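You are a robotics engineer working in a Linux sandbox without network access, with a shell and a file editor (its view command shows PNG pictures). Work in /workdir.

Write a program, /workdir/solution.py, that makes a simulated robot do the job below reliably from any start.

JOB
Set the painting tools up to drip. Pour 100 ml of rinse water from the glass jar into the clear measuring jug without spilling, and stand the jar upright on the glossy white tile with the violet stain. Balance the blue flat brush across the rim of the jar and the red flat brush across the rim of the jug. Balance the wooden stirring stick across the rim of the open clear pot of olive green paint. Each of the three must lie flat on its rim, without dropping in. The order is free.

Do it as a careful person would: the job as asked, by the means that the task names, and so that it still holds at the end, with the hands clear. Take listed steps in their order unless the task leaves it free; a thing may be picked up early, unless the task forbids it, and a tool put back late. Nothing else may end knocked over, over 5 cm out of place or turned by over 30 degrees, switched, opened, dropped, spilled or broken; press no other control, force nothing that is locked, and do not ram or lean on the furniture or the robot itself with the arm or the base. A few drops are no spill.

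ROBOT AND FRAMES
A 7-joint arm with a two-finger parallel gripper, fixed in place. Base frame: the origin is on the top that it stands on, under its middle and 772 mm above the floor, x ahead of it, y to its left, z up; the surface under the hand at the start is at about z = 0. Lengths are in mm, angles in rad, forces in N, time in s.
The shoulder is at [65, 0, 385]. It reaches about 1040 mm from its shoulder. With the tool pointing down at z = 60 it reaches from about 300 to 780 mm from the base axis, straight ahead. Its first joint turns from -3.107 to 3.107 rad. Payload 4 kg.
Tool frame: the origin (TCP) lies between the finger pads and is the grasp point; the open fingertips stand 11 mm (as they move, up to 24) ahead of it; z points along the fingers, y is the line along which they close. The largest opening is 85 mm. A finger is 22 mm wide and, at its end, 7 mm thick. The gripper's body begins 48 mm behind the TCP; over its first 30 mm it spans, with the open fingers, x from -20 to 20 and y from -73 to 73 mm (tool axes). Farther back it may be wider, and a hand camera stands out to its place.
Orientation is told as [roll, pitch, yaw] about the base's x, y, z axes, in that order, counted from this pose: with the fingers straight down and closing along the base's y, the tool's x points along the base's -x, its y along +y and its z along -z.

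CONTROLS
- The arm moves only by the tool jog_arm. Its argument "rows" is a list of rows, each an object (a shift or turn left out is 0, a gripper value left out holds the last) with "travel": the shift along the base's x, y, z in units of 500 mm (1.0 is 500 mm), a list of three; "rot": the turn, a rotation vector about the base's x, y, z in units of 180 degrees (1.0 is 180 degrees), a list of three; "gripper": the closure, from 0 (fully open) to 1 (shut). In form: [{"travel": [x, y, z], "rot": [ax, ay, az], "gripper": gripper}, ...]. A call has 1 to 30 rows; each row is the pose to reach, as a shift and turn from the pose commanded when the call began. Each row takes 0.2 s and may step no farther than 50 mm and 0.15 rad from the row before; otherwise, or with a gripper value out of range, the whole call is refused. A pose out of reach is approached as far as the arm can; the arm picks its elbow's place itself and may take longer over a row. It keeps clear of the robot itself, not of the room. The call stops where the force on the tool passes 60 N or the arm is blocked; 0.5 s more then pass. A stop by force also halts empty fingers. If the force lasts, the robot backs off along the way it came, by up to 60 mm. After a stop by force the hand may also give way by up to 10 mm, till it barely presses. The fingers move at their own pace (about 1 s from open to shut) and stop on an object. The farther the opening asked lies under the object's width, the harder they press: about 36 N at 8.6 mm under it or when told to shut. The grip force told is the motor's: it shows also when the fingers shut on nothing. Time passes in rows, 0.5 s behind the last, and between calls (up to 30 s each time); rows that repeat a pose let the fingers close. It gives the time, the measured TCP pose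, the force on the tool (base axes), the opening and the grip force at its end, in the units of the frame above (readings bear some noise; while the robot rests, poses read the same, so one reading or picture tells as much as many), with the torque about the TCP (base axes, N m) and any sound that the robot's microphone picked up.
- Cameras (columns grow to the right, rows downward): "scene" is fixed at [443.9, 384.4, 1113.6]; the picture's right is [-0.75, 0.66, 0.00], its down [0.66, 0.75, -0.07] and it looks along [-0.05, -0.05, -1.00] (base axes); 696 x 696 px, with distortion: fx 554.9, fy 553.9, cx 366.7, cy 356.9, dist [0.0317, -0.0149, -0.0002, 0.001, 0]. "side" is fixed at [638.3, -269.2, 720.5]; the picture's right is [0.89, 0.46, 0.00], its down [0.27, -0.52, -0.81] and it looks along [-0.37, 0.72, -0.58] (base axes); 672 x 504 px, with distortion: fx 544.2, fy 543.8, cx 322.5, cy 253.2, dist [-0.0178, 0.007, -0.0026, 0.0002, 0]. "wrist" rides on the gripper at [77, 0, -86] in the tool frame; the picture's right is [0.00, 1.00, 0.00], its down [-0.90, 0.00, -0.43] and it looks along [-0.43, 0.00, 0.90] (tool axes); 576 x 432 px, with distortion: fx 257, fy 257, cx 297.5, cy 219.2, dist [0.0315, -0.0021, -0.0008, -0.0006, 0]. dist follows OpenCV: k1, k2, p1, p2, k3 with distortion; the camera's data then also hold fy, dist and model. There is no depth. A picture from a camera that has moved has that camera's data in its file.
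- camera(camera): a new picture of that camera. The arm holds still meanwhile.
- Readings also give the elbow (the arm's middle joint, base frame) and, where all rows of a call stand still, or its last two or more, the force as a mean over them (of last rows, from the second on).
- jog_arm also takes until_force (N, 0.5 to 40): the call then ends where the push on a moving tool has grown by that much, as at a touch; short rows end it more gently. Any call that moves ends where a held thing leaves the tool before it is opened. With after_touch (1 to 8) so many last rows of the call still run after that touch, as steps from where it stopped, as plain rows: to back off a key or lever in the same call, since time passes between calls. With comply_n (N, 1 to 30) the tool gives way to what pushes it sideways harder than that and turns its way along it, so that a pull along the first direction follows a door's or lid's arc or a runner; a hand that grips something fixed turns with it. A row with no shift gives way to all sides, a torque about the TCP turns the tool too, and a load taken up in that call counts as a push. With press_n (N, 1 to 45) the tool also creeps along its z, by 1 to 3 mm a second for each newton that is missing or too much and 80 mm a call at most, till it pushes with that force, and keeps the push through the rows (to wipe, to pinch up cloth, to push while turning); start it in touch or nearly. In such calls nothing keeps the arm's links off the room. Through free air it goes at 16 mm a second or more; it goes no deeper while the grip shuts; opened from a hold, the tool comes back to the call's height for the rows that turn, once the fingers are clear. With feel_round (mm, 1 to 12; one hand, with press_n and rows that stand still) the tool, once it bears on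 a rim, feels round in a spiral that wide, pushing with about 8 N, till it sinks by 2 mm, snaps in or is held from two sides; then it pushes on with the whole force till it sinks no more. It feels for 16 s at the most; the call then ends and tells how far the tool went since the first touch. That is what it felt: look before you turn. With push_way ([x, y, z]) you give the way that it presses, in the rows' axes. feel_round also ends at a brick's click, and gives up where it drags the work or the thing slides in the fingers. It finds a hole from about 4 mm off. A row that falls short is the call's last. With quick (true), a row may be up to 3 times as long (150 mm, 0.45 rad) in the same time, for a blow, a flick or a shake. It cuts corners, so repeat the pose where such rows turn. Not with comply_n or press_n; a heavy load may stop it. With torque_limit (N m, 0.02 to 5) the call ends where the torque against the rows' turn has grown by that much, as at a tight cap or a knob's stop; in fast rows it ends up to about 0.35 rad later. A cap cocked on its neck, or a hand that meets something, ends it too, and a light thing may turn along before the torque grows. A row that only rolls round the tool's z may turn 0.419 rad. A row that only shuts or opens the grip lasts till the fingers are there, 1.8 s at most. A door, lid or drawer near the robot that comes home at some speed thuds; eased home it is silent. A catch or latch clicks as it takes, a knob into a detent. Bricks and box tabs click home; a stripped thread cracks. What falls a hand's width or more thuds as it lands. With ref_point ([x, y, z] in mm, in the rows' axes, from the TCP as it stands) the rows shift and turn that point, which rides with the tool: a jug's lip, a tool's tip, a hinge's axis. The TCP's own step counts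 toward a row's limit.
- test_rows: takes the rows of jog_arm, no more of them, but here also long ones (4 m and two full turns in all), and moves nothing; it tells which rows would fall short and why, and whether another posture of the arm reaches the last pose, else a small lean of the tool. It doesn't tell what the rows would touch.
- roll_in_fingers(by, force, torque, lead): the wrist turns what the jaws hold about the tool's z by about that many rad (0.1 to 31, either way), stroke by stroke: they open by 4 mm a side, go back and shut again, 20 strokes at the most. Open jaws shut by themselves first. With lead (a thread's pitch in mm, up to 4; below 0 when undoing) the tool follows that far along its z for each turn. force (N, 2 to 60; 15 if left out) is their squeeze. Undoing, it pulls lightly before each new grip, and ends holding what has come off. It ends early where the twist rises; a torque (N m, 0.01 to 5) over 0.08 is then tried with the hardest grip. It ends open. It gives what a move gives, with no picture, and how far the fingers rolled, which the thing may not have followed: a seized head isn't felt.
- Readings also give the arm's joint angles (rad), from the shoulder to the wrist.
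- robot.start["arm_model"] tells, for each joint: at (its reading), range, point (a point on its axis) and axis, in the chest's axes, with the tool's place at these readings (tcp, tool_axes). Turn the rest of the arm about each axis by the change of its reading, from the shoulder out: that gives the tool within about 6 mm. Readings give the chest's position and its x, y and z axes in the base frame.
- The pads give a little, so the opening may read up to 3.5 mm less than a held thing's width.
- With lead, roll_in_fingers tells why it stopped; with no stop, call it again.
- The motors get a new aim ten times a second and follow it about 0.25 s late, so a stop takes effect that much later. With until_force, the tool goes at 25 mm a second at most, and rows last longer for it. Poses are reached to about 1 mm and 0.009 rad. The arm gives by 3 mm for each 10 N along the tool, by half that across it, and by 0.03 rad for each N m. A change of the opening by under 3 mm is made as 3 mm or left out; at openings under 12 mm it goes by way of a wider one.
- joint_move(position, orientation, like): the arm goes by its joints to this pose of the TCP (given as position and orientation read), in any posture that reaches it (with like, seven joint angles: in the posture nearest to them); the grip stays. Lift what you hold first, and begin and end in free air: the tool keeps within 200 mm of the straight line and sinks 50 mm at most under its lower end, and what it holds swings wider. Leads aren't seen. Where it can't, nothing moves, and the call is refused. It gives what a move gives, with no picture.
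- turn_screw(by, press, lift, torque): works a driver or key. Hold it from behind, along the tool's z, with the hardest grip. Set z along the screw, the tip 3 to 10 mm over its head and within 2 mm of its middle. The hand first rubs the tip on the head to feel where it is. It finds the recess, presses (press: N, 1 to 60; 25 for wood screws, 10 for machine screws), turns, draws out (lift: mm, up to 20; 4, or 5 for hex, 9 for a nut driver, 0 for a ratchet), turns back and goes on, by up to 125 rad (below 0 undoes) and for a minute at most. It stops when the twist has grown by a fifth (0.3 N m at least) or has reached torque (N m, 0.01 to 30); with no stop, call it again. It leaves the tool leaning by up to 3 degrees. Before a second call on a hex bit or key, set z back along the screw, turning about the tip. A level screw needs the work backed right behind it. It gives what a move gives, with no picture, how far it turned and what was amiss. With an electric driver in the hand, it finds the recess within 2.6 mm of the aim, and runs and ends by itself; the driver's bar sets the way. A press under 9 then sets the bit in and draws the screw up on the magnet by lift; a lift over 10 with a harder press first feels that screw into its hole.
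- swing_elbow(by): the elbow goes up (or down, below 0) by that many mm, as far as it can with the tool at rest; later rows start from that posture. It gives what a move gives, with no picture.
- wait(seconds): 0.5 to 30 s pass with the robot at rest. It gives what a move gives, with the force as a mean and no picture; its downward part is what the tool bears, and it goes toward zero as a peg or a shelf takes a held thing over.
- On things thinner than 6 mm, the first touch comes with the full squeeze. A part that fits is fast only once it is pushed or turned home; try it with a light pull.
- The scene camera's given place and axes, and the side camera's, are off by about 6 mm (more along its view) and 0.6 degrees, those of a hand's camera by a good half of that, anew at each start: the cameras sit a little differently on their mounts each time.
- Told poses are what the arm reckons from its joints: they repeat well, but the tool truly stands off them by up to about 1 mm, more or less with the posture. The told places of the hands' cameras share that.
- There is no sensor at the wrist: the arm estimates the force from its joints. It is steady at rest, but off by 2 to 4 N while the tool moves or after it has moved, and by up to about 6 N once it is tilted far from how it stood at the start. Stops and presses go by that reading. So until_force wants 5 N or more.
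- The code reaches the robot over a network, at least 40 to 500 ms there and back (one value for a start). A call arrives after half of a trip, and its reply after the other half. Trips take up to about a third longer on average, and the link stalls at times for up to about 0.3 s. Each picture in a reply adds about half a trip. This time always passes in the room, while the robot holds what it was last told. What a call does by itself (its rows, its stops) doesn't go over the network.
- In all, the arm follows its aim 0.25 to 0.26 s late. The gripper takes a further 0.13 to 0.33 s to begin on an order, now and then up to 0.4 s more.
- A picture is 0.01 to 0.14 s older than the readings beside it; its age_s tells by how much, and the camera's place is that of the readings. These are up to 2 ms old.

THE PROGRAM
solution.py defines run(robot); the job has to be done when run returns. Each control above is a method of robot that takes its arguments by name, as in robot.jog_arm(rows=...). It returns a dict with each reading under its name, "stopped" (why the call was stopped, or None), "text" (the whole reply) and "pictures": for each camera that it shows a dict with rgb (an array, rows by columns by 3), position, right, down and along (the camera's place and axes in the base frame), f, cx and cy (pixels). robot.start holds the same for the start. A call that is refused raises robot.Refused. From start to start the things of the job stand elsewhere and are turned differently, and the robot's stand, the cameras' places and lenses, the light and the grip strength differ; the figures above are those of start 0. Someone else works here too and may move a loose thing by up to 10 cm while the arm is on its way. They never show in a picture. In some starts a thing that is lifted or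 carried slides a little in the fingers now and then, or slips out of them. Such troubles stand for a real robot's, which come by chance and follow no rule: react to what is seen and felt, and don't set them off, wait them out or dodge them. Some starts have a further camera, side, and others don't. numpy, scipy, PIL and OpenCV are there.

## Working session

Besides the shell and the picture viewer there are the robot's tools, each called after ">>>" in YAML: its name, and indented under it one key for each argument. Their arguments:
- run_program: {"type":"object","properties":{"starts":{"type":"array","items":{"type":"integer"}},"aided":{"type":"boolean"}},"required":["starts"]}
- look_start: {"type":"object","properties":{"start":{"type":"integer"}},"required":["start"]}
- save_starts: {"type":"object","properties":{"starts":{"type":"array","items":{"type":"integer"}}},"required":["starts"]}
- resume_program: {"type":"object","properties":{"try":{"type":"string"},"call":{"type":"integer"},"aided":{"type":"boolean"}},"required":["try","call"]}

Start 0 reads:
time: 0.0
position: [59.4, 455.7, 397.8]
orientation: [0.0, 0.0, 0.0]
contact_force: [0.0, 0.0, 0.0]
torque: [0.0, 0.0, 0.0]
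finger_gap: 85.3
finger_force: 0.1
joint angles: [1.501, 0.367, -0.099, 1.431, 0.037, 1.344, 1.539]
elbow: [75.9, 150.0, 778.0]
chest position: [0.1, -0.1, 384.9]
chest axes: [[1.0, -0.0002, 0.0], [0.0002, 1.0, 0.0], [0.0, 0.0, 1.0]]
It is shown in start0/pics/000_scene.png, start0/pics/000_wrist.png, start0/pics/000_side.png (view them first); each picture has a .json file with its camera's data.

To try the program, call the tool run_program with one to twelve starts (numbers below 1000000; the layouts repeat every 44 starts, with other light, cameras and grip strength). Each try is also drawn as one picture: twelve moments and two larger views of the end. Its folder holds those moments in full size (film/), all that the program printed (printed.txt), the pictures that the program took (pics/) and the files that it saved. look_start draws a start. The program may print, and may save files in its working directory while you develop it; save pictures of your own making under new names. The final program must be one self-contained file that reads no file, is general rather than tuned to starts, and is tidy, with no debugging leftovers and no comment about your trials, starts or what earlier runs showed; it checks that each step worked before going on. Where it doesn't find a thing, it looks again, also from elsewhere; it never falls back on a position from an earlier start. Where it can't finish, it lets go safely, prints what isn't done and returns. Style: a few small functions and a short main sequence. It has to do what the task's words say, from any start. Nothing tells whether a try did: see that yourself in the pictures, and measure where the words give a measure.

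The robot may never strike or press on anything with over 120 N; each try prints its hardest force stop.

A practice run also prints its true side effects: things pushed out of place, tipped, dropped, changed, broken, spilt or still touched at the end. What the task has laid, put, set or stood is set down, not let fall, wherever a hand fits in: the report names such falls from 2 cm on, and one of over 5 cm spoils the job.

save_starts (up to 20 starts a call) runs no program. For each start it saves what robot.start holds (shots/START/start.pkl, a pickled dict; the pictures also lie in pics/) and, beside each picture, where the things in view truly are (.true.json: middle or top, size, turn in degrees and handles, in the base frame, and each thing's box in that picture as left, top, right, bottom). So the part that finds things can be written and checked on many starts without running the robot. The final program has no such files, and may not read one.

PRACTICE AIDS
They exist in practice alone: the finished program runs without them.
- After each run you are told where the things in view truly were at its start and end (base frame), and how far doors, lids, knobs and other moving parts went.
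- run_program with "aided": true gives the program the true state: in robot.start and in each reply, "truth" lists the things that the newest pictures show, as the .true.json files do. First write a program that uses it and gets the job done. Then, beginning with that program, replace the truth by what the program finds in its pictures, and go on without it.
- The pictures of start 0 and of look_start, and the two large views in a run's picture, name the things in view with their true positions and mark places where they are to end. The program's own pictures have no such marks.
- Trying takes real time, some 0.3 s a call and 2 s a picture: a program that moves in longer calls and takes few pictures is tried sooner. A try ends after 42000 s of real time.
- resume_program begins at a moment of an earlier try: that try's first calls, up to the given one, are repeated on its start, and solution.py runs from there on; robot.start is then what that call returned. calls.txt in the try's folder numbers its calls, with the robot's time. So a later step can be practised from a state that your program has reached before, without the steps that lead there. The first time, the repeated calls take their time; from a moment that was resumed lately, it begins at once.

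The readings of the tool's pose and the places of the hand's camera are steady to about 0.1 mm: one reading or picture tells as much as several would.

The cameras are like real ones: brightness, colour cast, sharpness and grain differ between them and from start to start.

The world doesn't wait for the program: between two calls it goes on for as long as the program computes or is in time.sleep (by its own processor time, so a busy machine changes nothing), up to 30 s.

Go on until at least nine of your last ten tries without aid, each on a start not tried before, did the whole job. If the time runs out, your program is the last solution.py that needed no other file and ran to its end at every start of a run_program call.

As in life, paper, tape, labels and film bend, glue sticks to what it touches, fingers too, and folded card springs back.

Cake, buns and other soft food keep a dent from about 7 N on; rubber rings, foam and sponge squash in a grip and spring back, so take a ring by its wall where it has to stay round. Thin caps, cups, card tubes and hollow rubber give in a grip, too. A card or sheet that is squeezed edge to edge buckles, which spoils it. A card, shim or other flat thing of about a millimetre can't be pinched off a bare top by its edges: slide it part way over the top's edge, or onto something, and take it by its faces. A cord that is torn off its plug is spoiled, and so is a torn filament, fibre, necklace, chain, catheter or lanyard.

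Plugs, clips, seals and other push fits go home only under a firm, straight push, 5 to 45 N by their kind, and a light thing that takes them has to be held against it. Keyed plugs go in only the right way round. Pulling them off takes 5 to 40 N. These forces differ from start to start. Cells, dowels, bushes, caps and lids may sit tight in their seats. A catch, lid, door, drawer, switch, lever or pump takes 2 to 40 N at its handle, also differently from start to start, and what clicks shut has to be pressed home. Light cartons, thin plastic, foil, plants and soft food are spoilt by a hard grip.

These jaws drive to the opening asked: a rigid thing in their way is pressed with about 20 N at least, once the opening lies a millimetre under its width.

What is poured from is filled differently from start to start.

```bash
cd /workdir; ls -laR . | head -50; cat start0/pics/*.json; nproc; free -g; python3 -c "import cv2, numpy, scipy, sys; print(cv2.__version__, numpy.__version__, scipy.__version__, sys.version)"; pip list 2>/dev/null
```

```text
.:
total 16
drwxr-xr-x  4 agent agent 4096 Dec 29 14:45 .
drwxr-xr-x 22 root  root  4096 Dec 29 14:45 ..
drwxr-xr-x  2 agent agent 4096 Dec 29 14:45 pics
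drwxr-xr-x  3 agent agent 4096 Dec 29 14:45 start0

./pics:
total 8
drwxr-xr-x 2 agent agent 4096 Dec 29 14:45 .
drwxr-xr-x 4 agent agent 4096 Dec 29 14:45 ..

./start0:
total 12
drwxr-xr-x 3 agent agent 4096 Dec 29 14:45 .
drwxr-xr-x 4 agent agent 4096 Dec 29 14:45 ..
drwxr-xr-x 2 agent agent 4096 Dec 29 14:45 pics

./start0/pics:
total 1560
drwxr-xr-x 2 agent agent   4096 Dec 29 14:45 .
drwxr-xr-x 3 agent agent   4096 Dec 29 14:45 ..
-rw-r--r-- 1 agent agent    273 Jan  1  1970 000_scene.json
-rw-r--r-- 1 agent agent 692405 Jan  1  1970 000_scene.png
-rw-r--r-- 1 agent agent    272 Jan  1  1970 000_side.json
-rw-r--r-- 1 agent agent 523839 Jan  1  1970 000_side.png
-rw-r--r-- 1 agent agent    274 Jan  1  1970 000_wrist.json
-rw-r--r-- 1 agent agent 353969 Jan  1  1970 000_wrist.png
{"position": [443.9, 384.4, 1113.6], "right": [-0.7471, 0.6647, 0.0], "down": [0.663, 0.7451, -0.0735], "along": [-0.0488, -0.0549, -0.9973], "f": 554.9, "cx": 366.7, "cy": 356.9, "fy": 553.9, "dist": [0.0317, -0.0149, -0.0002, 0.001, 0], "model": "radial", "age_s": 0.091}{"position": [638.3, -269.2, 720.5], "right": [0.8888, 0.4584, 0.0], "down": [0.2661, -0.516, -0.8142], "along": [-0.3732, 0.7237, -0.5805], "f": 544.2, "cx": 322.5, "cy": 253.2, "fy": 543.8, "dist": [-0.0178, 0.007, -0.0026, 0.0002, 0], "model": "radial", "age_s": 0.094}{"position": [-16.7, 454.6, 483.6], "right": [0.0011, 1.0, -0.0002], "down": [0.9029, -0.0009, 0.4298], "along": [0.4298, -0.0006, -0.9029], "f": 257.0, "cx": 297.5, "cy": 219.2, "fy": 257.0, "dist": [0.0315, -0.0021, -0.0008, -0.0006, 0], "model": "radial", "age_s": 0.033}2
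               total        used        free      shared  buff/cache   available
Mem:               3           0           3           0           0           3
Swap:              0           0           0
4.12.0 2.3.5 1.16.1 3.13.15 (main, Aug  5 2026, 12:25:43) [GCC 15.3.0]
```

View /workdir/start0/pics/000_scene.png

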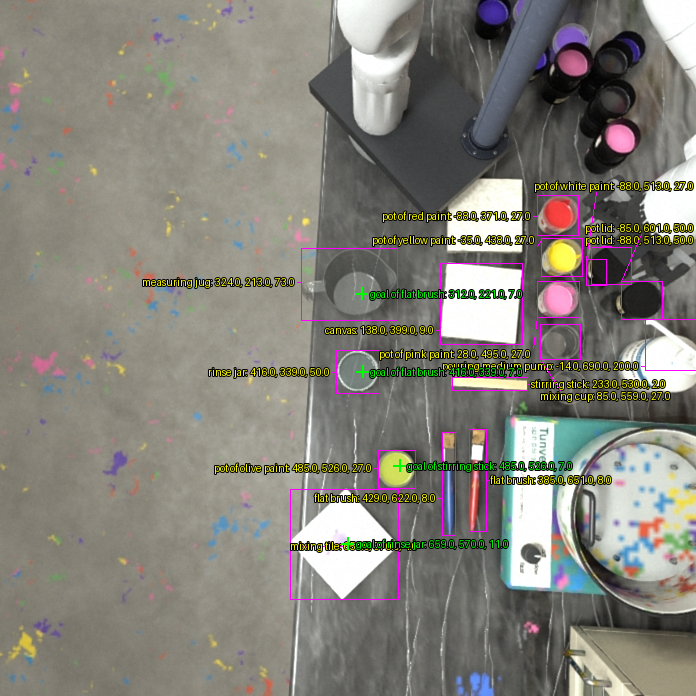

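View /workdir/start0/pics/000_wrist.png

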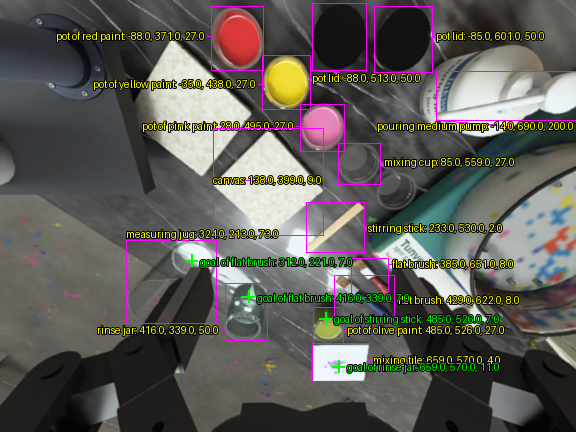

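View /workdir/start0/pics/000_side.png

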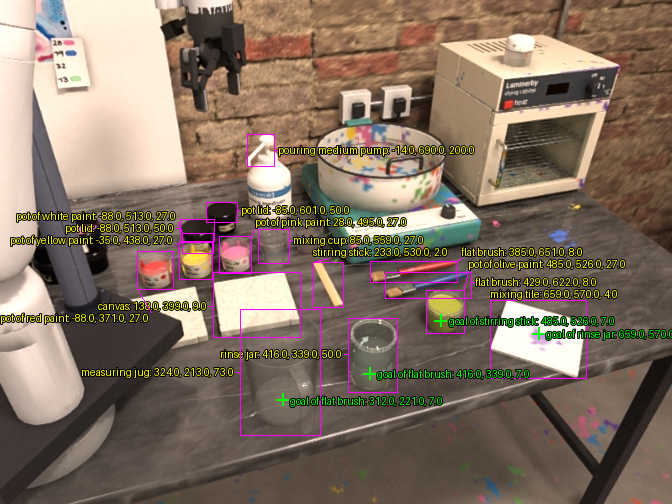

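>>> save_starts:
  starts: [0,1,2,3,4,5,6,7,8,9,10,11,12,13,14,15,16,17,18,19]

```text
shots/0: start.pkl, pics/000_scene.true.json, pics/000_wrist.true.json, pics/000_side.true.json
shots/1: start.pkl, pics/000_scene.true.json, pics/000_wrist.true.json, pics/000_side.true.json
shots/2: start.pkl, pics/000_scene.true.json, pics/000_wrist.true.json, pics/000_side.true.json
shots/3: start.pkl, pics/000_scene.true.json, pics/000_wrist.true.json, pics/000_side.true.json
shots/4: start.pkl, pics/000_scene.true.json, pics/000_wrist.true.json, pics/000_side.true.json
shots/5: start.pkl, pics/000_scene.true.json, pics/000_wrist.true.json, pics/000_side.true.json
shots/6: start.pkl, pics/000_scene.true.json, pics/000_wrist.true.json, pics/000_side.true.json
shots/7: start.pkl, pics/000_scene.true.json, pics/000_wrist.true.json, pics/000_side.true.json
shots/8: start.pkl, pics/000_scene.true.json, pics/000_wrist.true.json, pics/000_side.true.json
shots/9: start.pkl, pics/000_scene.true.json, pics/000_wrist.true.json, pics/000_side.true.json
shots/10: start.pkl, pics/000_scene.true.json, pics/000_wrist.true.json, pics/000_side.true.json
shots/11: start.pkl, pics/000_scene.true.json, pics/000_wrist.true.json, pics/000_side.true.json
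shots/12: start.pkl, pics/000_scene.true.json, pics/000_wrist.true.json, pics/000_side.true.json
shots/13: start.pkl, pics/000_scene.true.json, pics/000_wrist.true.json, pics/000_side.true.json
shots/14: start.pkl, pics/000_scene.true.json, pics/000_wrist.true.json, pics/000_side.true.json
shots/15: start.pkl, pics/000_scene.true.json, pics/000_wrist.true.json, pics/000_side.true.json
shots/16: start.pkl, pics/000_scene.true.json, pics/000_wrist.true.json, pics/000_side.true.json
shots/17: start.pkl, pics/000_scene.true.json, pics/000_wrist.true.json, pics/000_side.true.json
shots/18: start.pkl, pics/000_scene.true.json, pics/000_wrist.true.json, pics/000_side.true.json
shots/19: start.pkl, pics/000_scene.true.json, pics/000_wrist.true.json, pics/000_side.true.json
```

```bash
cd /workdir; ls shots/0 shots/0/pics; cat shots/0/pics/000_scene.true.json; python3 -c "
import pickle
s=pickle.load(open('shots/0/start.pkl','rb'))
for k,v in s.items():
    if k=='pictures':
        for c,p in v.items(): print(c,{a:(b if a!='rgb' else b.shape) for a,b in p.items()})
    else: print(k,v)
"
```

```text
shots/0:
pics
start.pkl

shots/0/pics:
000_scene.json
000_scene.png
000_scene.true.json
000_side.json
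000_side.png
000_side.true.json
000_wrist.json
000_wrist.png
000_wrist.true.json
{"time_s": 0.0, "things": [{"name": "rinse jar", "centre": [416.0, 339.0, 50.0], "size": [80.0, 80.0, 100.0], "yaw": -91.0, "tilt": 0, "foot_top_z": [0.0, 100.0], "box": [336, 350, 379, 393]}, {"name": "measuring jug", "centre": [324.0, 213.0, 73.0], "size": [173.0, 120.0, 145.0], "yaw": -36.0, "tilt": 0, "foot_top_z": [0.0, 145.0], "handles": [[388.0, 165.0, 80.0]], "box": [301, 248, 397, 320]}, {"name": "mixing tile", "centre": [659.0, 570.0, 4.0], "size": [150.0, 150.0, 8.0], "yaw": 91.0, "tilt": 0, "foot_top_z": [0.0, 8.0], "box": [290, 489, 398, 599]}, {"name": "flat brush", "centre": [429.0, 622.0, 8.0], "size": [194.0, 24.0, 17.0], "yaw": -132.0, "tilt": 9, "foot_top_z": [-4.0, 20.0], "box": [442, 432, 455, 535]}, {"name": "stirring stick", "centre": [233.0, 530.0, 2.0], "size": [150.0, 18.0, 3.0], "yaw": 135.0, "tilt": 0, "foot_top_z": [0.0, 3.0], "box": [452, 377, 527, 390]}, {"name": "pot of olive paint", "centre": [485.0, 526.0, 27.0], "size": [68.0, 68.0, 54.0], "yaw": -134.0, "tilt": 0, "foot_top_z": [0.0, 54.0], "box": [378, 450, 415, 488]}, {"name": "flat brush", "centre": [385.0, 651.0, 8.0], "size": [194.0, 24.0, 17.0], "yaw": -137.0, "tilt": 9, "foot_top_z": [-4.0, 20.0], "box": [469, 429, 486, 531]}, {"name": "pouring medium pump", "centre": [-14.0, 690.0, 200.0], "handles": [[-18.0, 711.0, 210.0]], "moves": "slides", "axis": [0.0, 0.0, -1.0], "now": -0.0, "shut_open": [0.0, 13.0], "box": [645, 319, 717, 370]}, {"name": "pot of pink paint", "centre": [28.0, 495.0, 27.0], "size": [68.0, 68.0, 54.0], "yaw": 37.0, "tilt": 0, "foot_top_z": [0.0, 54.0], "box": [537, 281, 579, 317]}, {"name": "pot lid", "centre": [-88.0, 513.0, 50.0], "size": [74.0, 74.0, 13.0], "yaw": 45.0, "tilt":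 0, "foot_top_z": [43.0, 56.0], "box": [591, 247, 631, 284]}, {"name": "pot of yellow paint", "centre": [-35.0, 438.0, 27.0], "size": [68.0, 68.0, 54.0], "yaw": 37.0, "tilt": 0, "foot_top_z": [0.0, 54.0], "box": [541, 238, 582, 276]}, {"name": "mixing cup", "centre": [85.0, 559.0, 27.0], "size": [64.0, 64.0, 54.0], "yaw": 45.0, "tilt": 0, "foot_top_z": [0.0, 54.0], "box": [540, 324, 580, 359]}, {"name": "canvas", "centre": [138.0, 399.0, 9.0], "size": [150.0, 150.0, 17.0], "yaw": 42.0, "tilt": 0, "foot_top_z": [0.0, 17.0], "box": [440, 263, 522, 344]}, {"name": "pot lid", "centre": [-85.0, 601.0, 50.0], "size": [74.0, 74.0, 13.0], "yaw": 55.0, "tilt": 0, "foot_top_z": [43.0, 56.0], "box": [621, 281, 662, 319]}, {"name": "pot of white paint", "centre": [-88.0, 513.0, 27.0], "size": [68.0, 68.0, 54.0], "yaw": 45.0, "tilt": 0, "foot_top_z": [0.0, 54.0], "box": [586, 259, 606, 285]}, {"name": "pot of red paint", "centre": [-88.0, 371.0, 27.0], "size": [68.0, 68.0, 54.0], "yaw": 37.0, "tilt": 0, "foot_top_z": [0.0, 54.0], "box": [537, 195, 578, 235]}]}stopped None
text time: 0.0
position: [59.4, 455.7, 397.8]
orientation: [0.0, 0.0, 0.0]
contact_force: [0.0, 0.0, 0.0]
torque: [0.0, 0.0, 0.0]
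finger_gap: 85.3
finger_force: 0.1
joint angles: [1.501, 0.367, -0.099, 1.431, 0.037, 1.344, 1.539]
elbow: [75.9, 150.0, 778.0]
chest position: [0.1, -0.1, 384.9]
chest axes: [[1.0, -0.0002, 0.0], [0.0002, 1.0, 0.0], [0.0, 0.0, 1.0]]
time 0.0
position [59.4, 455.7, 397.8]
orientation [0.0, 0.0, 0.0]
contact_force [0.0, 0.0, 0.0]
torque [0.0, 0.0, 0.0]
finger_gap 85.3
finger_force 0.1
joint angles [1.501, 0.367, -0.099, 1.431, 0.037, 1.344, 1.539]
elbow [75.9, 150.0, 778.0]
chest position [0.1, -0.1, 384.9]
chest axes [[1.0, -0.0002, 0.0], [0.0002, 1.0, 0.0], [0.0, 0.0, 1.0]]
scene {'position': array([ 443.9,  384.4, 1113.6]), 'right': array([-0.7471,  0.6647,  0.    ]), 'down': array([ 0.663 ,  0.7451, -0.0735]), 'along': array([-0.0488, -0.0549, -0.9973]), 'f': 554.9, 'cx': 366.7, 'cy': 356.9, 'fy': 553.9, 'dist': array([ 0.0317, -0.0149, -0.0002,  0.001 ,  0.    ]), 'model': 'radial', 'age_s': 0.091, 'rgb': (696, 696, 3)}
wrist {'position': array([-16.7, 454.6, 483.6]), 'right': array([ 1.1e-03,  1.0e+00, -2.0e-04]), 'down': array([ 9.029e-01, -9.000e-04,  4.298e-01]), 'along': array([ 4.298e-01, -6.000e-04, -9.029e-01]), 'f': 257.0, 'cx': 297.5, 'cy': 219.2, 'fy': 257.0, 'dist': array([ 0.0315, -0.0021, -0.0008, -0.0006,  0.    ]), 'model': 'radial', 'age_s': 0.033, 'rgb': (432, 576, 3)}
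side {'position': array([ 638.3, -269.2,  720.5]), 'right': array([0.8888, 0.4584, 0.    ]), 'down': array([ 0.2661, -0.516 , -0.8142]), 'along': array([-0.3732,  0.7237, -0.5805]), 'f': 544.2, 'cx': 322.5, 'cy': 253.2, 'fy': 543.8, 'dist': array([-0.0178,  0.007 , -0.0026,  0.0002,  0.    ]), 'model': 'radial', 'age_s': 0.094, 'rgb': (504, 672, 3)}
arm_model {'at': [1.50063, 0.36739, -0.10001, 1.43169, 0.03665, 1.3446, 1.53886], 'range': [[-3.05433, 3.05433], [-2.19911, 2.19911], [-3.05433, 3.05433], [0.03491, 2.53073], [-3.05433, 3.05433], [-2.04204, 2.04204], [-3.05433, 3.05433]], 'point': [[60.0, 0.0, -128.3], [65.4, -0.4, 0.0], [77.0, 74.5, 196.4], [75.9, 149.8, 393.0], [63.2, 352.6, 346.4], [59.7, 455.8, 322.6], [59.5, 455.7, 155.2]], 'axis': [[0.0, 0.0, 1.0], [-0.9975, 0.07, 0.0], [-0.0251, -0.3582, -0.9333], [-0.9991, -0.0233, 0.0359], [0.0307, -0.974, 0.2245], [-0.9995, -0.0315, 0.0001], [0.0001, 0.0003, 1.0]], 'slides': [False, False, False, False, False, False, False], 'tcp': [59.5, 455.7, 13.1], 'tool_axes': [[-1.0, 0.0004, 0.0001], [0.0004, 1.0, -0.0003], [-0.0001, -0.0003, -1.0]]}
```

>>> save_starts:
  starts: [20,21,22,23,24,25,26,27,28,29,30,31,32,33,34,35,36,37,38,39]

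```text
shots/20: start.pkl, pics/000_scene.true.json, pics/000_wrist.true.json, pics/000_side.true.json
shots/21: start.pkl, pics/000_scene.true.json, pics/000_wrist.true.json, pics/000_side.true.json
shots/22: start.pkl, pics/000_scene.true.json, pics/000_wrist.true.json, pics/000_side.true.json
shots/23: start.pkl, pics/000_scene.true.json, pics/000_wrist.true.json, pics/000_side.true.json
shots/24: start.pkl, pics/000_scene.true.json, pics/000_wrist.true.json, pics/000_side.true.json
shots/25: start.pkl, pics/000_scene.true.json, pics/000_wrist.true.json, pics/000_side.true.json
shots/26: start.pkl, pics/000_scene.true.json, pics/000_wrist.true.json, pics/000_side.true.json
shots/27: start.pkl, pics/000_scene.true.json, pics/000_wrist.true.json, pics/000_side.true.json
shots/28: start.pkl, pics/000_scene.true.json, pics/000_wrist.true.json, pics/000_side.true.json
shots/29: start.pkl, pics/000_scene.true.json, pics/000_wrist.true.json, pics/000_side.true.json
shots/30: start.pkl, pics/000_scene.true.json, pics/000_wrist.true.json, pics/000_side.true.json
shots/31: start.pkl, pics/000_scene.true.json, pics/000_wrist.true.json, pics/000_side.true.json
shots/32: start.pkl, pics/000_scene.true.json, pics/000_wrist.true.json, pics/000_side.true.json
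shots/33: start.pkl, pics/000_scene.true.json, pics/000_wrist.true.json, pics/000_side.true.json
shots/34: start.pkl, pics/000_scene.true.json, pics/000_wrist.true.json, pics/000_side.true.json
shots/35: start.pkl, pics/000_scene.true.json, pics/000_wrist.true.json, pics/000_side.true.json
shots/36: start.pkl, pics/000_scene.true.json, pics/000_wrist.true.json, pics/000_side.true.json
shots/37: start.pkl, pics/000_scene.true.json, pics/000_wrist.true.json, pics/000_side.true.json
shots/38: start.pkl, pics/000_scene.true.json, pics/000_wrist.true.json, pics/000_side.true.json
shots/39: start.pkl, pics/000_scene.true.json, pics/000_wrist.true.json, pics/000_side.true.json
```

>>> save_starts:
  starts: [40,41,42,43,44,45,46,47,48,49,50,51,52,53,54,55,56,57,58,59]

```text
shots/40: start.pkl, pics/000_scene.true.json, pics/000_wrist.true.json, pics/000_side.true.json
shots/41: start.pkl, pics/000_scene.true.json, pics/000_wrist.true.json, pics/000_side.true.json
shots/42: start.pkl, pics/000_scene.true.json, pics/000_wrist.true.json, pics/000_side.true.json
shots/43: start.pkl, pics/000_scene.true.json, pics/000_wrist.true.json, pics/000_side.true.json
shots/44: start.pkl, pics/000_scene.true.json, pics/000_wrist.true.json, pics/000_side.true.json
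shots/45: start.pkl, pics/000_scene.true.json, pics/000_wrist.true.json, pics/000_side.true.json
shots/46: start.pkl, pics/000_scene.true.json, pics/000_wrist.true.json, pics/000_side.true.json
shots/47: start.pkl, pics/000_scene.true.json, pics/000_wrist.true.json, pics/000_side.true.json
shots/48: start.pkl, pics/000_scene.true.json, pics/000_wrist.true.json, pics/000_side.true.json
shots/49: start.pkl, pics/000_scene.true.json, pics/000_wrist.true.json, pics/000_side.true.json
shots/50: start.pkl, pics/000_scene.true.json, pics/000_wrist.true.json, pics/000_side.true.json
shots/51: start.pkl, pics/000_scene.true.json, pics/000_wrist.true.json, pics/000_side.true.json
shots/52: start.pkl, pics/000_scene.true.json, pics/000_wrist.true.json, pics/000_side.true.json
shots/53: start.pkl, pics/000_scene.true.json, pics/000_wrist.true.json, pics/000_side.true.json
shots/54: start.pkl, pics/000_scene.true.json, pics/000_wrist.true.json, pics/000_side.true.json
shots/55: start.pkl, pics/000_scene.true.json, pics/000_wrist.true.json, pics/000_side.true.json
shots/56: start.pkl, pics/000_scene.true.json, pics/000_wrist.true.json, pics/000_side.true.json
shots/57: start.pkl, pics/000_scene.true.json, pics/000_wrist.true.json, pics/000_side.true.json
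shots/58: start.pkl, pics/000_scene.true.json, pics/000_wrist.true.json, pics/000_side.true.json
shots/59: start.pkl, pics/000_scene.true.json, pics/000_wrist.true.json, pics/000_side.true.json
```

```bash
cd /workdir; mkdir -p dev view; cat > dev/summ.py <<'E'
import pickle, json, numpy as np
for s in range(60):
    st=pickle.load(open(f'shots/{s}/start.pkl','rb'))
    T={}
    for cam in ['scene','side','wrist']:
        try: th=json.load(open(f'shots/{s}/pics/000_{cam}.true.json'))['things']
        except: continue
        for t in th:
            if t['name'] in('rinse jar','measuring jug','mixing tile','flat brush','stirring stick','pot of olive paint'):
                T.setdefault((t['name'],tuple(t['centre'])),t)
    print(s,st['position'],list(st['pictures']),st['pictures']['scene']['position'],st['pictures']['scene']['rgb'].shape,st['pictures']['wrist']['rgb'].shape, st['pictures']['wrist']['f'])
    print('    ',' | '.join(f"{k[0].split()[-1]} {int(t['centre'][0])},{int(t['centre'][1])} {int(t['yaw'])} {[int(x) for x in t['size']]}" for k,t in sorted(T.items())))
E
python3 dev/summ.py
```

```text
0 [59.4, 455.7, 397.8] ['scene', 'wrist', 'side'] [ 443.9  384.4 1113.6] (696, 696, 3) (432, 576, 3) 257.0
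     brush 385,651 -137 [194, 24, 17] | brush 429,622 -132 [194, 24, 17] | jug 324,213 -36 [173, 120, 145] | tile 659,570 91 [150, 150, 8] | paint 485,526 -134 [68, 68, 54] | jar 416,339 -91 [80, 80, 100] | stick 233,530 135 [150, 18, 3]
1 [347.7, 342.1, 435.0] ['scene', 'wrist', 'side'] [ 606.8  167.7 1176.2] (696, 696, 3) (432, 576, 3) 257.0
     brush 314,262 48 [194, 24, 17] | brush 357,233 43 [194, 24, 17] | jug 562,804 86 [173, 120, 145] | tile 95,286 -140 [150, 150, 8] | paint 322,591 133 [68, 68, 54] | jar 406,470 -85 [80, 80, 100] | stick 509,354 -45 [150, 18, 3]
2 [327.8, 330.3, 434.4] ['scene', 'wrist', 'side'] [ 321.3  589.  1060.7] (696, 696, 3) (432, 576, 3) 257.0
     brush 420,687 -137 [194, 24, 17] | brush 464,657 -132 [194, 24, 17] | jug 382,311 25 [173, 120, 145] | tile 628,566 -50 [150, 150, 8] | paint 441,535 132 [68, 68, 54] | jar 533,450 118 [80, 80, 100] | stick 269,566 135 [150, 18, 3]
3 [44.1, 457.8, 388.6] ['scene', 'wrist', 'side'] [ 299.7  297.1 1029.2] (696, 696, 3) (432, 576, 3) 257.0
     brush 385,651 -137 [194, 24, 17] | brush 429,622 -132 [194, 24, 17] | jug 362,295 49 [173, 120, 145] | tile 600,484 16 [150, 150, 8] | paint 341,474 -81 [68, 68, 54] | jar 460,403 45 [80, 80, 100] | stick 223,552 -67 [150, 18, 3]
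4 [49.0, 457.5, 399.5] ['scene', 'wrist', 'side'] [ 549.2  440.7 1069.6] (696, 696, 3) (432, 576, 3) 257.0
     brush 421,616 -137 [194, 24, 17] | brush 464,587 -132 [194, 24, 17] | jug 322,136 -168 [173, 120, 145] | tile 579,525 -28 [150, 150, 8] | paint 391,378 -155 [68, 68, 54] | jar 497,319 125 [80, 80, 100] | stick 269,495 135 [150, 18, 3]
5 [467.0, 278.0, 404.6] ['scene', 'wrist', 'side'] [ 239.4  401.2 1108. ] (696, 696, 3) (432, 576, 3) 257.0
     brush 421,687 -137 [194, 24, 17] | brush 464,657 -132 [194, 24, 17] | jug 282,251 89 [173, 120, 145] | tile 630,575 -11 [150, 150, 8] | paint 352,448 -142 [68, 68, 54] | jar 524,388 142 [80, 80, 100] | stick 274,593 -37 [150, 18, 3]
6 [133.1, 443.7, 406.6] ['scene', 'wrist', 'side'] [ 270.9  196.1 1168.6] (696, 696, 3) (432, 576, 3) 257.0
     brush 350,616 -137 [194, 24, 17] | brush 393,587 -132 [194, 24, 17] | jug 229,193 49 [173, 120, 145] | tile 733,619 75 [150, 150, 8] | paint 522,435 54 [68, 68, 54] | jar 406,308 -89 [80, 80, 100] | stick 172,473 150 [150, 18, 3]
7 [270.5, 372.1, 446.0] ['scene', 'wrist', 'side'] [ 596.3  431.5 1138.6] (696, 696, 3) (432, 576, 3) 257.0
     brush 314,191 48 [194, 24, 17] | brush 357,162 43 [194, 24, 17] | jug 622,680 30 [173, 120, 145] | tile 146,323 -154 [150, 150, 8] | paint 375,453 -35 [68, 68, 54] | jar 416,602 151 [80, 80, 100] | stick 509,283 -45 [150, 18, 3]
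8 [81.8, 452.3, 429.8] ['scene', 'wrist', 'side'] [ 312.6  600.7 1117.4] (696, 696, 3) (432, 576, 3) 257.0
     brush 314,191 48 [194, 24, 17] | brush 357,162 43 [194, 24, 17] | jug 612,672 57 [173, 120, 145] | tile 155,302 153 [150, 150, 8] | paint 531,535 126 [68, 68, 54] | jar 238,470 48 [80, 80, 100] | stick 509,283 -45 [150, 18, 3]
9 [141.4, 433.2, 424.7] ['scene', 'wrist', 'side'] [ 440.   454.3 1073. ] (696, 696, 3) (432, 576, 3) 257.0
     brush 421,687 -137 [194, 24, 17] | brush 464,657 -132 [194, 24, 17] | jug 348,245 -111 [173, 120, 145] | tile 632,528 -26 [150, 150, 8] | paint 378,469 -44 [68, 68, 54] | jar 468,428 48 [80, 80, 100] | stick 269,566 135 [150, 18, 3]
10 [372.3, 265.8, 452.6] ['scene', 'wrist', 'side'] [ 230.9  473.3 1213.5] (696, 696, 3) (432, 576, 3) 257.0
     brush 385,651 -137 [194, 24, 17] | brush 429,622 -132 [194, 24, 17] | jug 228,141 -69 [173, 120, 145] | tile 708,634 55 [150, 150, 8] | paint 405,477 39 [68, 68, 54] | jar 555,525 29 [80, 80, 100] | stick 265,510 -134 [150, 18, 3]
11 [458.6, 106.3, 463.3] ['scene', 'wrist', 'side'] [ 130.7  246.4 1072.8] (696, 696, 3) (432, 576, 3) 257.0
     brush 421,616 -137 [194, 24, 17] | brush 464,587 -132 [194, 24, 17] | jug 394,195 -42 [173, 120, 145] | tile 682,531 -117 [150, 150, 8] | paint 371,402 115 [68, 68, 54] | jar 523,297 148 [80, 80, 100] | stick 298,477 -163 [150, 18, 3]
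12 [457.7, 48.0, 467.9] ['scene', 'wrist', 'side'] [ 657.7  703.3 1143.5] (696, 696, 3) (432, 576, 3) 257.0
     brush 421,687 -137 [194, 24, 17] | brush 464,657 -132 [194, 24, 17] | jug 294,239 -107 [173, 120, 145] | tile 683,703 -60 [150, 150, 8] | paint 371,428 153 [68, 68, 54] | jar 565,473 -114 [80, 80, 100] | stick 313,559 137 [150, 18, 3]
13 [453.3, 76.3, 448.6] ['scene', 'wrist', 'side'] [ 666.5  112.9 1202.6] (696, 696, 3) (432, 576, 3) 257.0
     brush 421,687 -137 [194, 24, 17] | brush 464,657 -132 [194, 24, 17] | jug 265,177 23 [173, 120, 145] | tile 686,739 -164 [150, 150, 8] | paint 552,489 -110 [68, 68, 54] | jar 497,378 -101 [80, 80, 100] | stick 358,482 -33 [150, 18, 3]
14 [102.8, 448.8, 444.0] ['scene', 'wrist', 'side'] [ 687.6  455.3 1129.8] (696, 696, 3) (432, 576, 3) 257.0
     brush 421,687 -137 [194, 24, 17] | brush 464,657 -132 [194, 24, 17] | jug 335,272 164 [173, 120, 145] | tile 750,642 101 [150, 150, 8] | paint 286,529 -96 [68, 68, 54] | jar 504,384 110 [80, 80, 100] | stick 498,560 79 [150, 18, 3]
15 [188.0, 419.8, 386.1] ['scene', 'wrist', 'side'] [ 514.2  622.4 1081.4] (696, 696, 3) (432, 576, 3) 257.0
     brush 421,687 -137 [194, 24, 17] | brush 464,657 -132 [194, 24, 17] | jug 226,217 130 [173, 120, 145] | tile 635,560 -111 [150, 150, 8] | paint 403,438 116 [68, 68, 54] | jar 536,385 -34 [80, 80, 100] | stick 296,568 -58 [150, 18, 3]
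16 [253.3, 383.6, 423.2] ['scene', 'wrist', 'side'] [ 475.4  213.9 1126.5] (696, 696, 3) (432, 576, 3) 257.0
     brush 456,651 -137 [194, 24, 17] | brush 499,622 -132 [194, 24, 17] | jug 296,100 60 [173, 120, 145] | tile 672,483 -38 [150, 150, 8] | paint 466,322 -92 [68, 68, 54] | jar 537,410 141 [80, 80, 100] | stick 304,530 135 [150, 18, 3]
17 [174.2, 395.0, 462.8] ['scene', 'wrist', 'side'] [ 385.7  153.  1162.7] (696, 696, 3) (432, 576, 3) 257.0
     brush 456,651 -137 [194, 24, 17] | brush 499,622 -132 [194, 24, 17] | jug 270,183 36 [173, 120, 145] | tile 685,554 -180 [150, 150, 8] | paint 470,486 119 [68, 68, 54] | jar 467,328 35 [80, 80, 100] | stick 304,530 135 [150, 18, 3]
18 [304.5, 333.9, 408.7] ['scene', 'wrist', 'side'] [ 104.7  526.8 1149.8] (696, 696, 3) (432, 576, 3) 257.0
     brush 420,687 -137 [194, 24, 17] | brush 464,657 -132 [194, 24, 17] | jug 236,148 -4 [173, 120, 145] | tile 632,660 -142 [150, 150, 8] | paint 394,493 22 [68, 68, 54] | jar 565,477 164 [80, 80, 100] | stick 269,566 135 [150, 18, 3]
19 [414.4, 351.6, 429.3] ['scene', 'wrist', 'side'] [ 523.4  272.8 1528.5] (696, 696, 3) (432, 576, 3) 257.0
     brush 456,651 -137 [194, 24, 17] | brush 499,622 -132 [194, 24, 17] | jug 301,102 23 [173, 120, 145] | tile 690,580 5 [150, 150, 8] | paint 447,467 119 [68, 68, 54] | jar 541,374 98 [80, 80, 100] | stick 287,544 -27 [150, 18, 3]
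20 [482.2, 250.5, 419.5] ['scene', 'wrist', 'side'] [ 396.   -91.2 1161.3] (696, 696, 3) (432, 576, 3) 257.0
     brush 407,-37 3 [194, 24, 17] | brush 417,-88 -2 [194, 24, 17] | jug 969,121 -172 [173, 120, 145] | tile 281,119 21 [150, 150, 8] | paint 541,40 -179 [68, 68, 54] | jar 671,199 -159 [80, 80, 100] | stick 732,56 165 [150, 18, 3]
21 [431.2, 157.1, 470.1] ['scene', 'wrist', 'side'] [ 685.5  596.9 1166. ] (696, 696, 3) (432, 576, 3) 257.0
     brush 456,651 -137 [194, 24, 17] | brush 499,622 -132 [194, 24, 17] | jug 282,106 -153 [173, 120, 145] | tile 714,632 -161 [150, 150, 8] | paint 409,467 -50 [68, 68, 54] | jar 504,344 149 [80, 80, 100] | stick 304,530 135 [150, 18, 3]
22 [432.7, 156.9, 454.8] ['scene', 'wrist', 'side'] [ 293.6  348.2 1127.1] (696, 696, 3) (432, 576, 3) 257.0
     brush 456,651 -137 [194, 24, 17] | brush 499,622 -132 [194, 24, 17] | jug 419,283 -146 [173, 120, 145] | tile 815,642 114 [150, 150, 8] | paint 410,491 139 [68, 68, 54] | jar 615,464 -151 [80, 80, 100] | stick 304,530 135 [150, 18, 3]
23 [522.1, -66.1, 415.8] ['scene', 'wrist', 'side'] [  34.9 -430.2 1121.5] (696, 696, 3) (432, 576, 3) 257.0
     brush 622,-499 138 [194, 24, 17] | brush 651,-455 133 [194, 24, 17] | jug 91,-241 35 [173, 120, 145] | tile 514,-718 136 [150, 150, 8] | paint 423,-404 -152 [68, 68, 54] | jar 369,-503 -156 [80, 80, 100] | stick 530,-304 45 [150, 18, 3]
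24 [375.3, 266.1, 462.2] ['scene', 'wrist', 'side'] [ 424.1  675.  1201.3] (696, 696, 3) (432, 576, 3) 257.0
     brush 421,616 -137 [194, 24, 17] | brush 464,587 -132 [194, 24, 17] | jug 314,135 -2 [173, 120, 145] | tile 743,662 152 [150, 150, 8] | paint 380,433 119 [68, 68, 54] | jar 495,325 -38 [80, 80, 100] | stick 269,495 135 [150, 18, 3]
25 [455.6, 62.6, 417.7] ['scene', 'wrist', 'side'] [ 352.1  385.1 1123.3] (696, 696, 3) (432, 576, 3) 257.0
     brush 456,651 -137 [194, 24, 17] | brush 499,622 -132 [194, 24, 17] | jug 316,185 -178 [173, 120, 145] | tile 651,561 -115 [150, 150, 8] | paint 470,424 40 [68, 68, 54] | jar 542,341 177 [80, 80, 100] | stick 367,508 157 [150, 18, 3]
26 [400.3, -227.3, 477.0] ['scene', 'wrist', 'side'] [ -24.4 -516.3 1119.9] (696, 696, 3) (432, 576, 3) 257.0
     brush 622,-499 138 [194, 24, 17] | brush 651,-455 133 [194, 24, 17] | jug 117,-244 -58 [173, 120, 145] | tile 501,-683 -48 [150, 150, 8] | paint 475,-495 -58 [68, 68, 54] | jar 299,-517 -116 [80, 80, 100] | stick 498,-336 34 [150, 18, 3]
27 [266.6, 374.6, 432.3] ['scene', 'wrist', 'side'] [ 792.1  432.  1139.7] (696, 696, 3) (432, 576, 3) 257.0
     brush 421,687 -137 [194, 24, 17] | brush 464,657 -132 [194, 24, 17] | jug 247,171 -157 [173, 120, 145] | tile 731,685 72 [150, 150, 8] | paint 400,491 -58 [68, 68, 54] | jar 480,426 126 [80, 80, 100] | stick 376,389 133 [150, 18, 3]
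28 [38.7, 374.3, 465.2] ['scene', 'wrist', 'side'] [ 500.8  676.2 1150.6] (696, 696, 3) (432, 576, 3) 257.0
     brush 421,687 -137 [194, 24, 17] | brush 464,657 -132 [194, 24, 17] | jug 295,245 -4 [173, 120, 145] | tile 669,657 -66 [150, 150, 8] | paint 393,509 142 [68, 68, 54] | jar 435,388 -83 [80, 80, 100] | stick 255,539 131 [150, 18, 3]
29 [106.7, 446.5, 386.4] ['scene', 'wrist', 'side'] [ 384.7   36.7 1117.8] (696, 696, 3) (432, 576, 3) 257.0
     brush 421,616 -137 [194, 24, 17] | brush 464,587 -132 [194, 24, 17] | jug 302,152 126 [173, 120, 145] | tile 768,639 -56 [150, 150, 8] | paint 430,298 58 [68, 68, 54] | jar 641,526 -50 [80, 80, 100] | stick 288,479 -64 [150, 18, 3]
30 [333.1, 367.6, 386.3] ['scene', 'wrist', 'side'] [ 507.7  218.2 1057.1] (696, 696, 3) (432, 576, 3) 257.0
     brush 420,687 -137 [194, 24, 17] | brush 464,657 -132 [194, 24, 17] | jug 273,236 74 [173, 120, 145] | tile 619,520 116 [150, 150, 8] | paint 385,456 39 [68, 68, 54] | jar 454,376 -7 [80, 80, 100] | stick 269,566 135 [150, 18, 3]
31 [19.9, 375.7, 475.8] ['scene', 'wrist', 'side'] [ 471.7  552.4 1226.3] (696, 696, 3) (432, 576, 3) 257.0
     brush 420,687 -137 [194, 24, 17] | brush 464,657 -132 [194, 24, 17] | jug 317,199 -39 [173, 120, 145] | tile 753,694 33 [150, 150, 8] | paint 393,417 -166 [68, 68, 54] | jar 464,314 48 [80, 80, 100] | stick 322,540 104 [150, 18, 3]
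32 [81.2, 425.8, 466.8] ['scene', 'wrist', 'side'] [ 173.7  121.3 1164.6] (696, 696, 3) (432, 576, 3) 257.0
     brush 420,687 -137 [194, 24, 17] | brush 464,657 -132 [194, 24, 17] | jug 272,160 -55 [173, 120, 145] | tile 729,647 102 [150, 150, 8] | paint 374,415 -153 [68, 68, 54] | jar 453,289 -9 [80, 80, 100] | stick 269,566 135 [150, 18, 3]
33 [176.9, 424.4, 413.1] ['scene', 'wrist', 'side'] [ 216.7  599.6 1034.8] (696, 696, 3) (432, 576, 3) 257.0
     brush 385,651 -137 [194, 24, 17] | brush 429,622 -132 [194, 24, 17] | jug 395,293 -39 [173, 120, 145] | tile 649,587 -45 [150, 150, 8] | paint 449,493 -131 [68, 68, 54] | jar 489,399 -49 [80, 80, 100] | stick 233,530 135 [150, 18, 3]
34 [22.7, 417.8, 473.8] ['scene', 'wrist', 'side'] [  65.2  543.  1164.1] (696, 696, 3) (432, 576, 3) 257.0
     brush 456,651 -137 [194, 24, 17] | brush 499,622 -132 [194, 24, 17] | jug 294,248 53 [173, 120, 145] | tile 810,626 140 [150, 150, 8] | paint 403,444 -83 [68, 68, 54] | jar 552,342 107 [80, 80, 100] | stick 395,350 -47 [150, 18, 3]
35 [387.6, -247.2, 463.6] ['scene', 'wrist', 'side'] [  48.9 -651.9 1214.2] (696, 696, 3) (432, 576, 3) 257.0
     brush 12,-417 -92 [194, 24, 17] | brush 63,-407 -87 [194, 24, 17] | jug 226,-927 177 [173, 120, 145] | tile 226,-176 -170 [150, 150, 8] | paint 309,-666 58 [68, 68, 54] | jar 195,-380 -44 [80, 80, 100] | stick -16,-622 -163 [150, 18, 3]
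36 [444.1, 313.4, 402.3] ['scene', 'wrist', 'side'] [ 376.6  733.1 1177.2] (696, 696, 3) (432, 576, 3) 257.0
     brush 421,687 -137 [194, 24, 17] | brush 464,657 -132 [194, 24, 17] | jug 294,191 -129 [173, 120, 145] | tile 704,754 -8 [150, 150, 8] | paint 383,483 129 [68, 68, 54] | jar 491,359 -9 [80, 80, 100] | stick 269,566 135 [150, 18, 3]
37 [460.1, -15.6, 409.9] ['scene', 'wrist', 'side'] [ 736.9  164.2 1051.6] (696, 696, 3) (432, 576, 3) 257.0
     brush 456,651 -137 [194, 24, 17] | brush 499,622 -132 [194, 24, 17] | jug 352,221 101 [173, 120, 145] | tile 716,573 -63 [150, 150, 8] | paint 390,411 -154 [68, 68, 54] | jar 550,372 88 [80, 80, 100] | stick 304,530 135 [150, 18, 3]
38 [90.3, 364.7, 438.8] ['scene', 'wrist', 'side'] [ 394.   283.3 1478.7] (696, 696, 3) (432, 576, 3) 257.0
     brush 456,651 -137 [194, 24, 17] | brush 499,622 -132 [194, 24, 17] | jug 240,186 -128 [173, 120, 145] | tile 644,500 -126 [150, 150, 8] | paint 461,471 -139 [68, 68, 54] | jar 536,318 -122 [80, 80, 100] | stick 304,530 135 [150, 18, 3]
39 [159.3, 428.6, 389.3] ['scene', 'wrist', 'side'] [ 199.7  543.5 1160.7] (696, 696, 3) (432, 576, 3) 257.0
     brush 421,687 -137 [194, 24, 17] | brush 464,657 -132 [194, 24, 17] | jug 254,271 45 [173, 120, 145] | tile 685,723 -60 [150, 150, 8] | paint 430,506 -140 [68, 68, 54] | jar 577,443 113 [80, 80, 100] | stick 248,543 113 [150, 18, 3]
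40 [114.1, 358.6, 442.3] ['scene', 'wrist', 'side'] [ 241.8  402.5 1095.7] (696, 696, 3) (432, 576, 3) 257.0
     brush 385,651 -137 [194, 24, 17] | brush 429,622 -132 [194, 24, 17] | jug 314,242 -84 [173, 120, 145] | tile 571,567 71 [150, 150, 8] | paint 489,324 114 [68, 68, 54] | jar 399,477 42 [80, 80, 100] | stick 233,530 135 [150, 18, 3]
41 [97.6, 363.5, 460.7] ['scene', 'wrist', 'side'] [ 483.4  224.  1166.6] (696, 696, 3) (432, 576, 3) 257.0
     brush 456,651 -137 [194, 24, 17] | brush 499,622 -132 [194, 24, 17] | jug 252,112 -177 [173, 120, 145] | tile 675,494 179 [150, 150, 8] | paint 339,256 -79 [68, 68, 54] | jar 452,347 104 [80, 80, 100] | stick 304,530 135 [150, 18, 3]
42 [525.2, 138.6, 427.7] ['scene', 'wrist', 'side'] [ 220.9  412.1 1105.6] (696, 696, 3) (432, 576, 3) 257.0
     brush 421,687 -137 [194, 24, 17] | brush 464,657 -132 [194, 24, 17] | jug 369,260 50 [173, 120, 145] | tile 723,599 33 [150, 150, 8] | paint 392,501 -61 [68, 68, 54] | jar 473,388 -141 [80, 80, 100] | stick 269,566 135 [150, 18, 3]
43 [440.3, 129.8, 486.5] ['scene', 'wrist', 'side'] [ 465.2  -33.7 1153.6] (696, 696, 3) (432, 576, 3) 257.0
     brush 783,188 178 [194, 24, 17] | brush 793,137 -177 [194, 24, 17] | jug 372,-33 -74 [173, 120, 145] | tile 802,7 -86 [150, 150, 8] | paint 585,134 -125 [68, 68, 54] | jar 568,-70 152 [80, 80, 100] | stick 627,28 5 [150, 18, 3]
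44 [166.2, 400.5, 469.0] ['scene', 'wrist', 'side'] [ 421.3  105.6 1098.9] (696, 696, 3) (432, 576, 3) 257.0
     brush 385,651 -137 [194, 24, 17] | brush 429,622 -132 [194, 24, 17] | jug 324,213 -36 [173, 120, 145] | tile 659,570 91 [150, 150, 8] | paint 485,526 -134 [68, 68, 54] | jar 416,339 -91 [80, 80, 100] | stick 233,530 135 [150, 18, 3]
45 [252.4, 384.6, 426.2] ['scene', 'wrist', 'side'] [ 385.3  791.5 1163.2] (696, 696, 3) (432, 576, 3) 257.0
     brush 314,262 48 [194, 24, 17] | brush 357,233 43 [194, 24, 17] | jug 563,804 86 [173, 120, 145] | tile 95,286 -140 [150, 150, 8] | paint 322,591 133 [68, 68, 54] | jar 407,470 -85 [80, 80, 100] | stick 509,354 -45 [150, 18, 3]
46 [319.1, 330.6, 399.2] ['scene', 'wrist', 'side'] [648.3 599.8 989.4] (696, 696, 3) (432, 576, 3) 257.0
     brush 420,687 -137 [194, 24, 17] | brush 464,657 -132 [194, 24, 17] | jug 382,311 25 [173, 120, 145] | tile 628,566 -50 [150, 150, 8] | paint 441,535 132 [68, 68, 54] | jar 533,450 118 [80, 80, 100] | stick 269,566 135 [150, 18, 3]
47 [-27.3, 375.5, 465.8] ['scene', 'wrist', 'side'] [ 632.1  229.6 1036.6] (696, 696, 3) (432, 576, 3) 257.0
     brush 385,651 -137 [194, 24, 17] | brush 429,622 -132 [194, 24, 17] | jug 362,295 49 [173, 120, 145] | tile 600,484 16 [150, 150, 8] | paint 341,474 -81 [68, 68, 54] | jar 460,403 45 [80, 80, 100] | stick 223,552 -67 [150, 18, 3]
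48 [73.2, 369.1, 484.3] ['scene', 'wrist', 'side'] [ 579.8  322.3 1115.7] (696, 696, 3) (432, 576, 3) 257.0
     brush 421,616 -137 [194, 24, 17] | brush 464,587 -132 [194, 24, 17] | jug 322,136 -168 [173, 120, 145] | tile 579,525 -28 [150, 150, 8] | paint 391,378 -155 [68, 68, 54] | jar 497,319 125 [80, 80, 100] | stick 269,495 135 [150, 18, 3]
49 [144.5, 436.5, 402.7] ['scene', 'wrist', 'side'] [ 293.4  511.2 1110.1] (696, 696, 3) (432, 576, 3) 257.0
     brush 421,687 -137 [194, 24, 17] | brush 464,657 -132 [194, 24, 17] | jug 282,251 89 [173, 120, 145] | tile 630,575 -11 [150, 150, 8] | paint 352,448 -142 [68, 68, 54] | jar 524,388 142 [80, 80, 100] | stick 274,593 -37 [150, 18, 3]
50 [170.6, 335.0, 459.1] ['scene', 'wrist', 'side'] [ 386.1  155.6 1196.2] (696, 696, 3) (432, 576, 3) 257.0
     brush 350,616 -137 [194, 24, 17] | brush 393,587 -132 [194, 24, 17] | jug 229,193 49 [173, 120, 145] | tile 733,619 75 [150, 150, 8] | paint 522,435 54 [68, 68, 54] | jar 406,308 -89 [80, 80, 100] | stick 172,473 150 [150, 18, 3]
51 [302.0, 346.7, 383.9] ['scene', 'wrist', 'side'] [ 543.7  603.  1104.1] (696, 696, 3) (432, 576, 3) 257.0
     brush 314,191 48 [194, 24, 17] | brush 357,162 43 [194, 24, 17] | jug 622,681 30 [173, 120, 145] | tile 146,323 -154 [150, 150, 8] | paint 375,453 -34 [68, 68, 54] | jar 416,602 151 [80, 80, 100] | stick 509,283 -45 [150, 18, 3]
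52 [516.3, 169.0, 416.9] ['scene', 'wrist', 'side'] [ 132.6  713.  1418.7] (696, 696, 3) (432, 576, 3) 257.0
     brush 314,191 48 [194, 24, 17] | brush 357,162 43 [194, 24, 17] | jug 612,672 57 [173, 120, 145] | tile 155,302 153 [150, 150, 8] | paint 531,535 126 [68, 68, 54] | jar 238,470 48 [80, 80, 100] | stick 509,283 -45 [150, 18, 3]
53 [479.8, 254.5, 436.6] ['scene', 'wrist', 'side'] [ 112.5  348.9 1050.7] (696, 696, 3) (432, 576, 3) 257.0
     brush 421,687 -137 [194, 24, 17] | brush 464,657 -132 [194, 24, 17] | jug 348,245 -111 [173, 120, 145] | tile 632,528 -26 [150, 150, 8] | paint 378,469 -44 [68, 68, 54] | jar 468,428 48 [80, 80, 100] | stick 269,566 135 [150, 18, 3]
54 [198.3, 414.7, 406.2] ['scene', 'wrist', 'side'] [ 270.   118.8 1153.7] (696, 696, 3) (432, 576, 3) 257.0
     brush 385,651 -137 [194, 24, 17] | brush 429,622 -132 [194, 24, 17] | jug 228,141 -69 [173, 120, 145] | tile 708,634 55 [150, 150, 8] | paint 405,477 39 [68, 68, 54] | jar 555,525 29 [80, 80, 100] | stick 265,510 -134 [150, 18, 3]
55 [489.6, 235.8, 435.0] ['scene', 'wrist', 'side'] [ 265.4  481.1 1089.9] (696, 696, 3) (432, 576, 3) 257.0
     brush 421,616 -137 [194, 24, 17] | brush 464,587 -132 [194, 24, 17] | jug 394,195 -42 [173, 120, 145] | tile 682,531 -117 [150, 150, 8] | paint 371,402 115 [68, 68, 54] | jar 523,297 148 [80, 80, 100] | stick 298,477 -163 [150, 18, 3]
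56 [232.3, 396.9, 416.4] ['scene', 'wrist', 'side'] [ 602.7  460.  1137.7] (696, 696, 3) (432, 576, 3) 257.0
     brush 421,687 -137 [194, 24, 17] | brush 464,657 -132 [194, 24, 17] | jug 294,239 -107 [173, 120, 145] | tile 683,703 -60 [150, 150, 8] | paint 371,428 153 [68, 68, 54] | jar 565,473 -114 [80, 80, 100] | stick 313,559 137 [150, 18, 3]
57 [459.8, 13.9, 437.8] ['scene', 'wrist', 'side'] [ 523.8   49.4 1213.6] (696, 696, 3) (432, 576, 3) 257.0
     brush 421,687 -137 [194, 24, 17] | brush 464,657 -132 [194, 24, 17] | jug 265,177 23 [173, 120, 145] | tile 686,739 -164 [150, 150, 8] | paint 552,489 -110 [68, 68, 54] | jar 497,378 -101 [80, 80, 100] | stick 358,482 -33 [150, 18, 3]
58 [334.6, 315.2, 464.1] ['scene', 'wrist', 'side'] [ 603.7  788.6 1108.2] (696, 696, 3) (432, 576, 3) 257.0
     brush 420,687 -137 [194, 24, 17] | brush 464,657 -132 [194, 24, 17] | jug 335,272 164 [173, 120, 145] | tile 750,642 101 [150, 150, 8] | paint 286,529 -96 [68, 68, 54] | jar 504,384 110 [80, 80, 100] | stick 498,560 79 [150, 18, 3]
59 [436.4, 256.1, 386.6] ['scene', 'wrist', 'side'] [ 117.1  340.4 1108.4] (696, 696, 3) (432, 576, 3) 257.0
     brush 421,687 -137 [194, 24, 17] | brush 464,657 -132 [194, 24, 17] | jug 226,217 130 [173, 120, 145] | tile 635,560 -111 [150, 150, 8] | paint 403,438 116 [68, 68, 54] | jar 536,385 -34 [80, 80, 100] | stick 296,568 -58 [150, 18, 3]
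```

```bash
cd /workdir; cat > dev/mont.py <<'E'
import sys, cv2, numpy as np
def mont(files,cols,out,scale=1.0,labels=None):
    ims=[cv2.imread(f) if isinstance(f,str) else f for f in files]
    ims=[cv2.resize(i,None,fx=scale,fy=scale,interpolation=cv2.INTER_AREA if scale<1 else cv2.INTER_CUBIC) for i in ims]
    h=max(i.shape[0] for i in ims); w=max(i.shape[1] for i in ims)
    rows=(len(ims)+cols-1)//cols
    M=np.zeros((rows*h,cols*w,3),np.uint8)
    for k,i in enumerate(ims):
        r,c=divmod(k,cols); M[r*h:r*h+i.shape[0],c*w:c*w+i.shape[1]]=i
        if labels: cv2.putText(M,str(labels[k]),(c*w+3,r*h+14),0,0.5,(0,255,255),1)
    cv2.imwrite(out,M)
if __name__=='__main__':
    mont(sys.argv[4:],int(sys.argv[2]),sys.argv[1],float(sys.argv[3]))
E
python3 dev/mont.py view/a.png 3 0.9 shots/{1,2,3,4,5,6}/pics/000_scene.png
```

```text
(no output)
```

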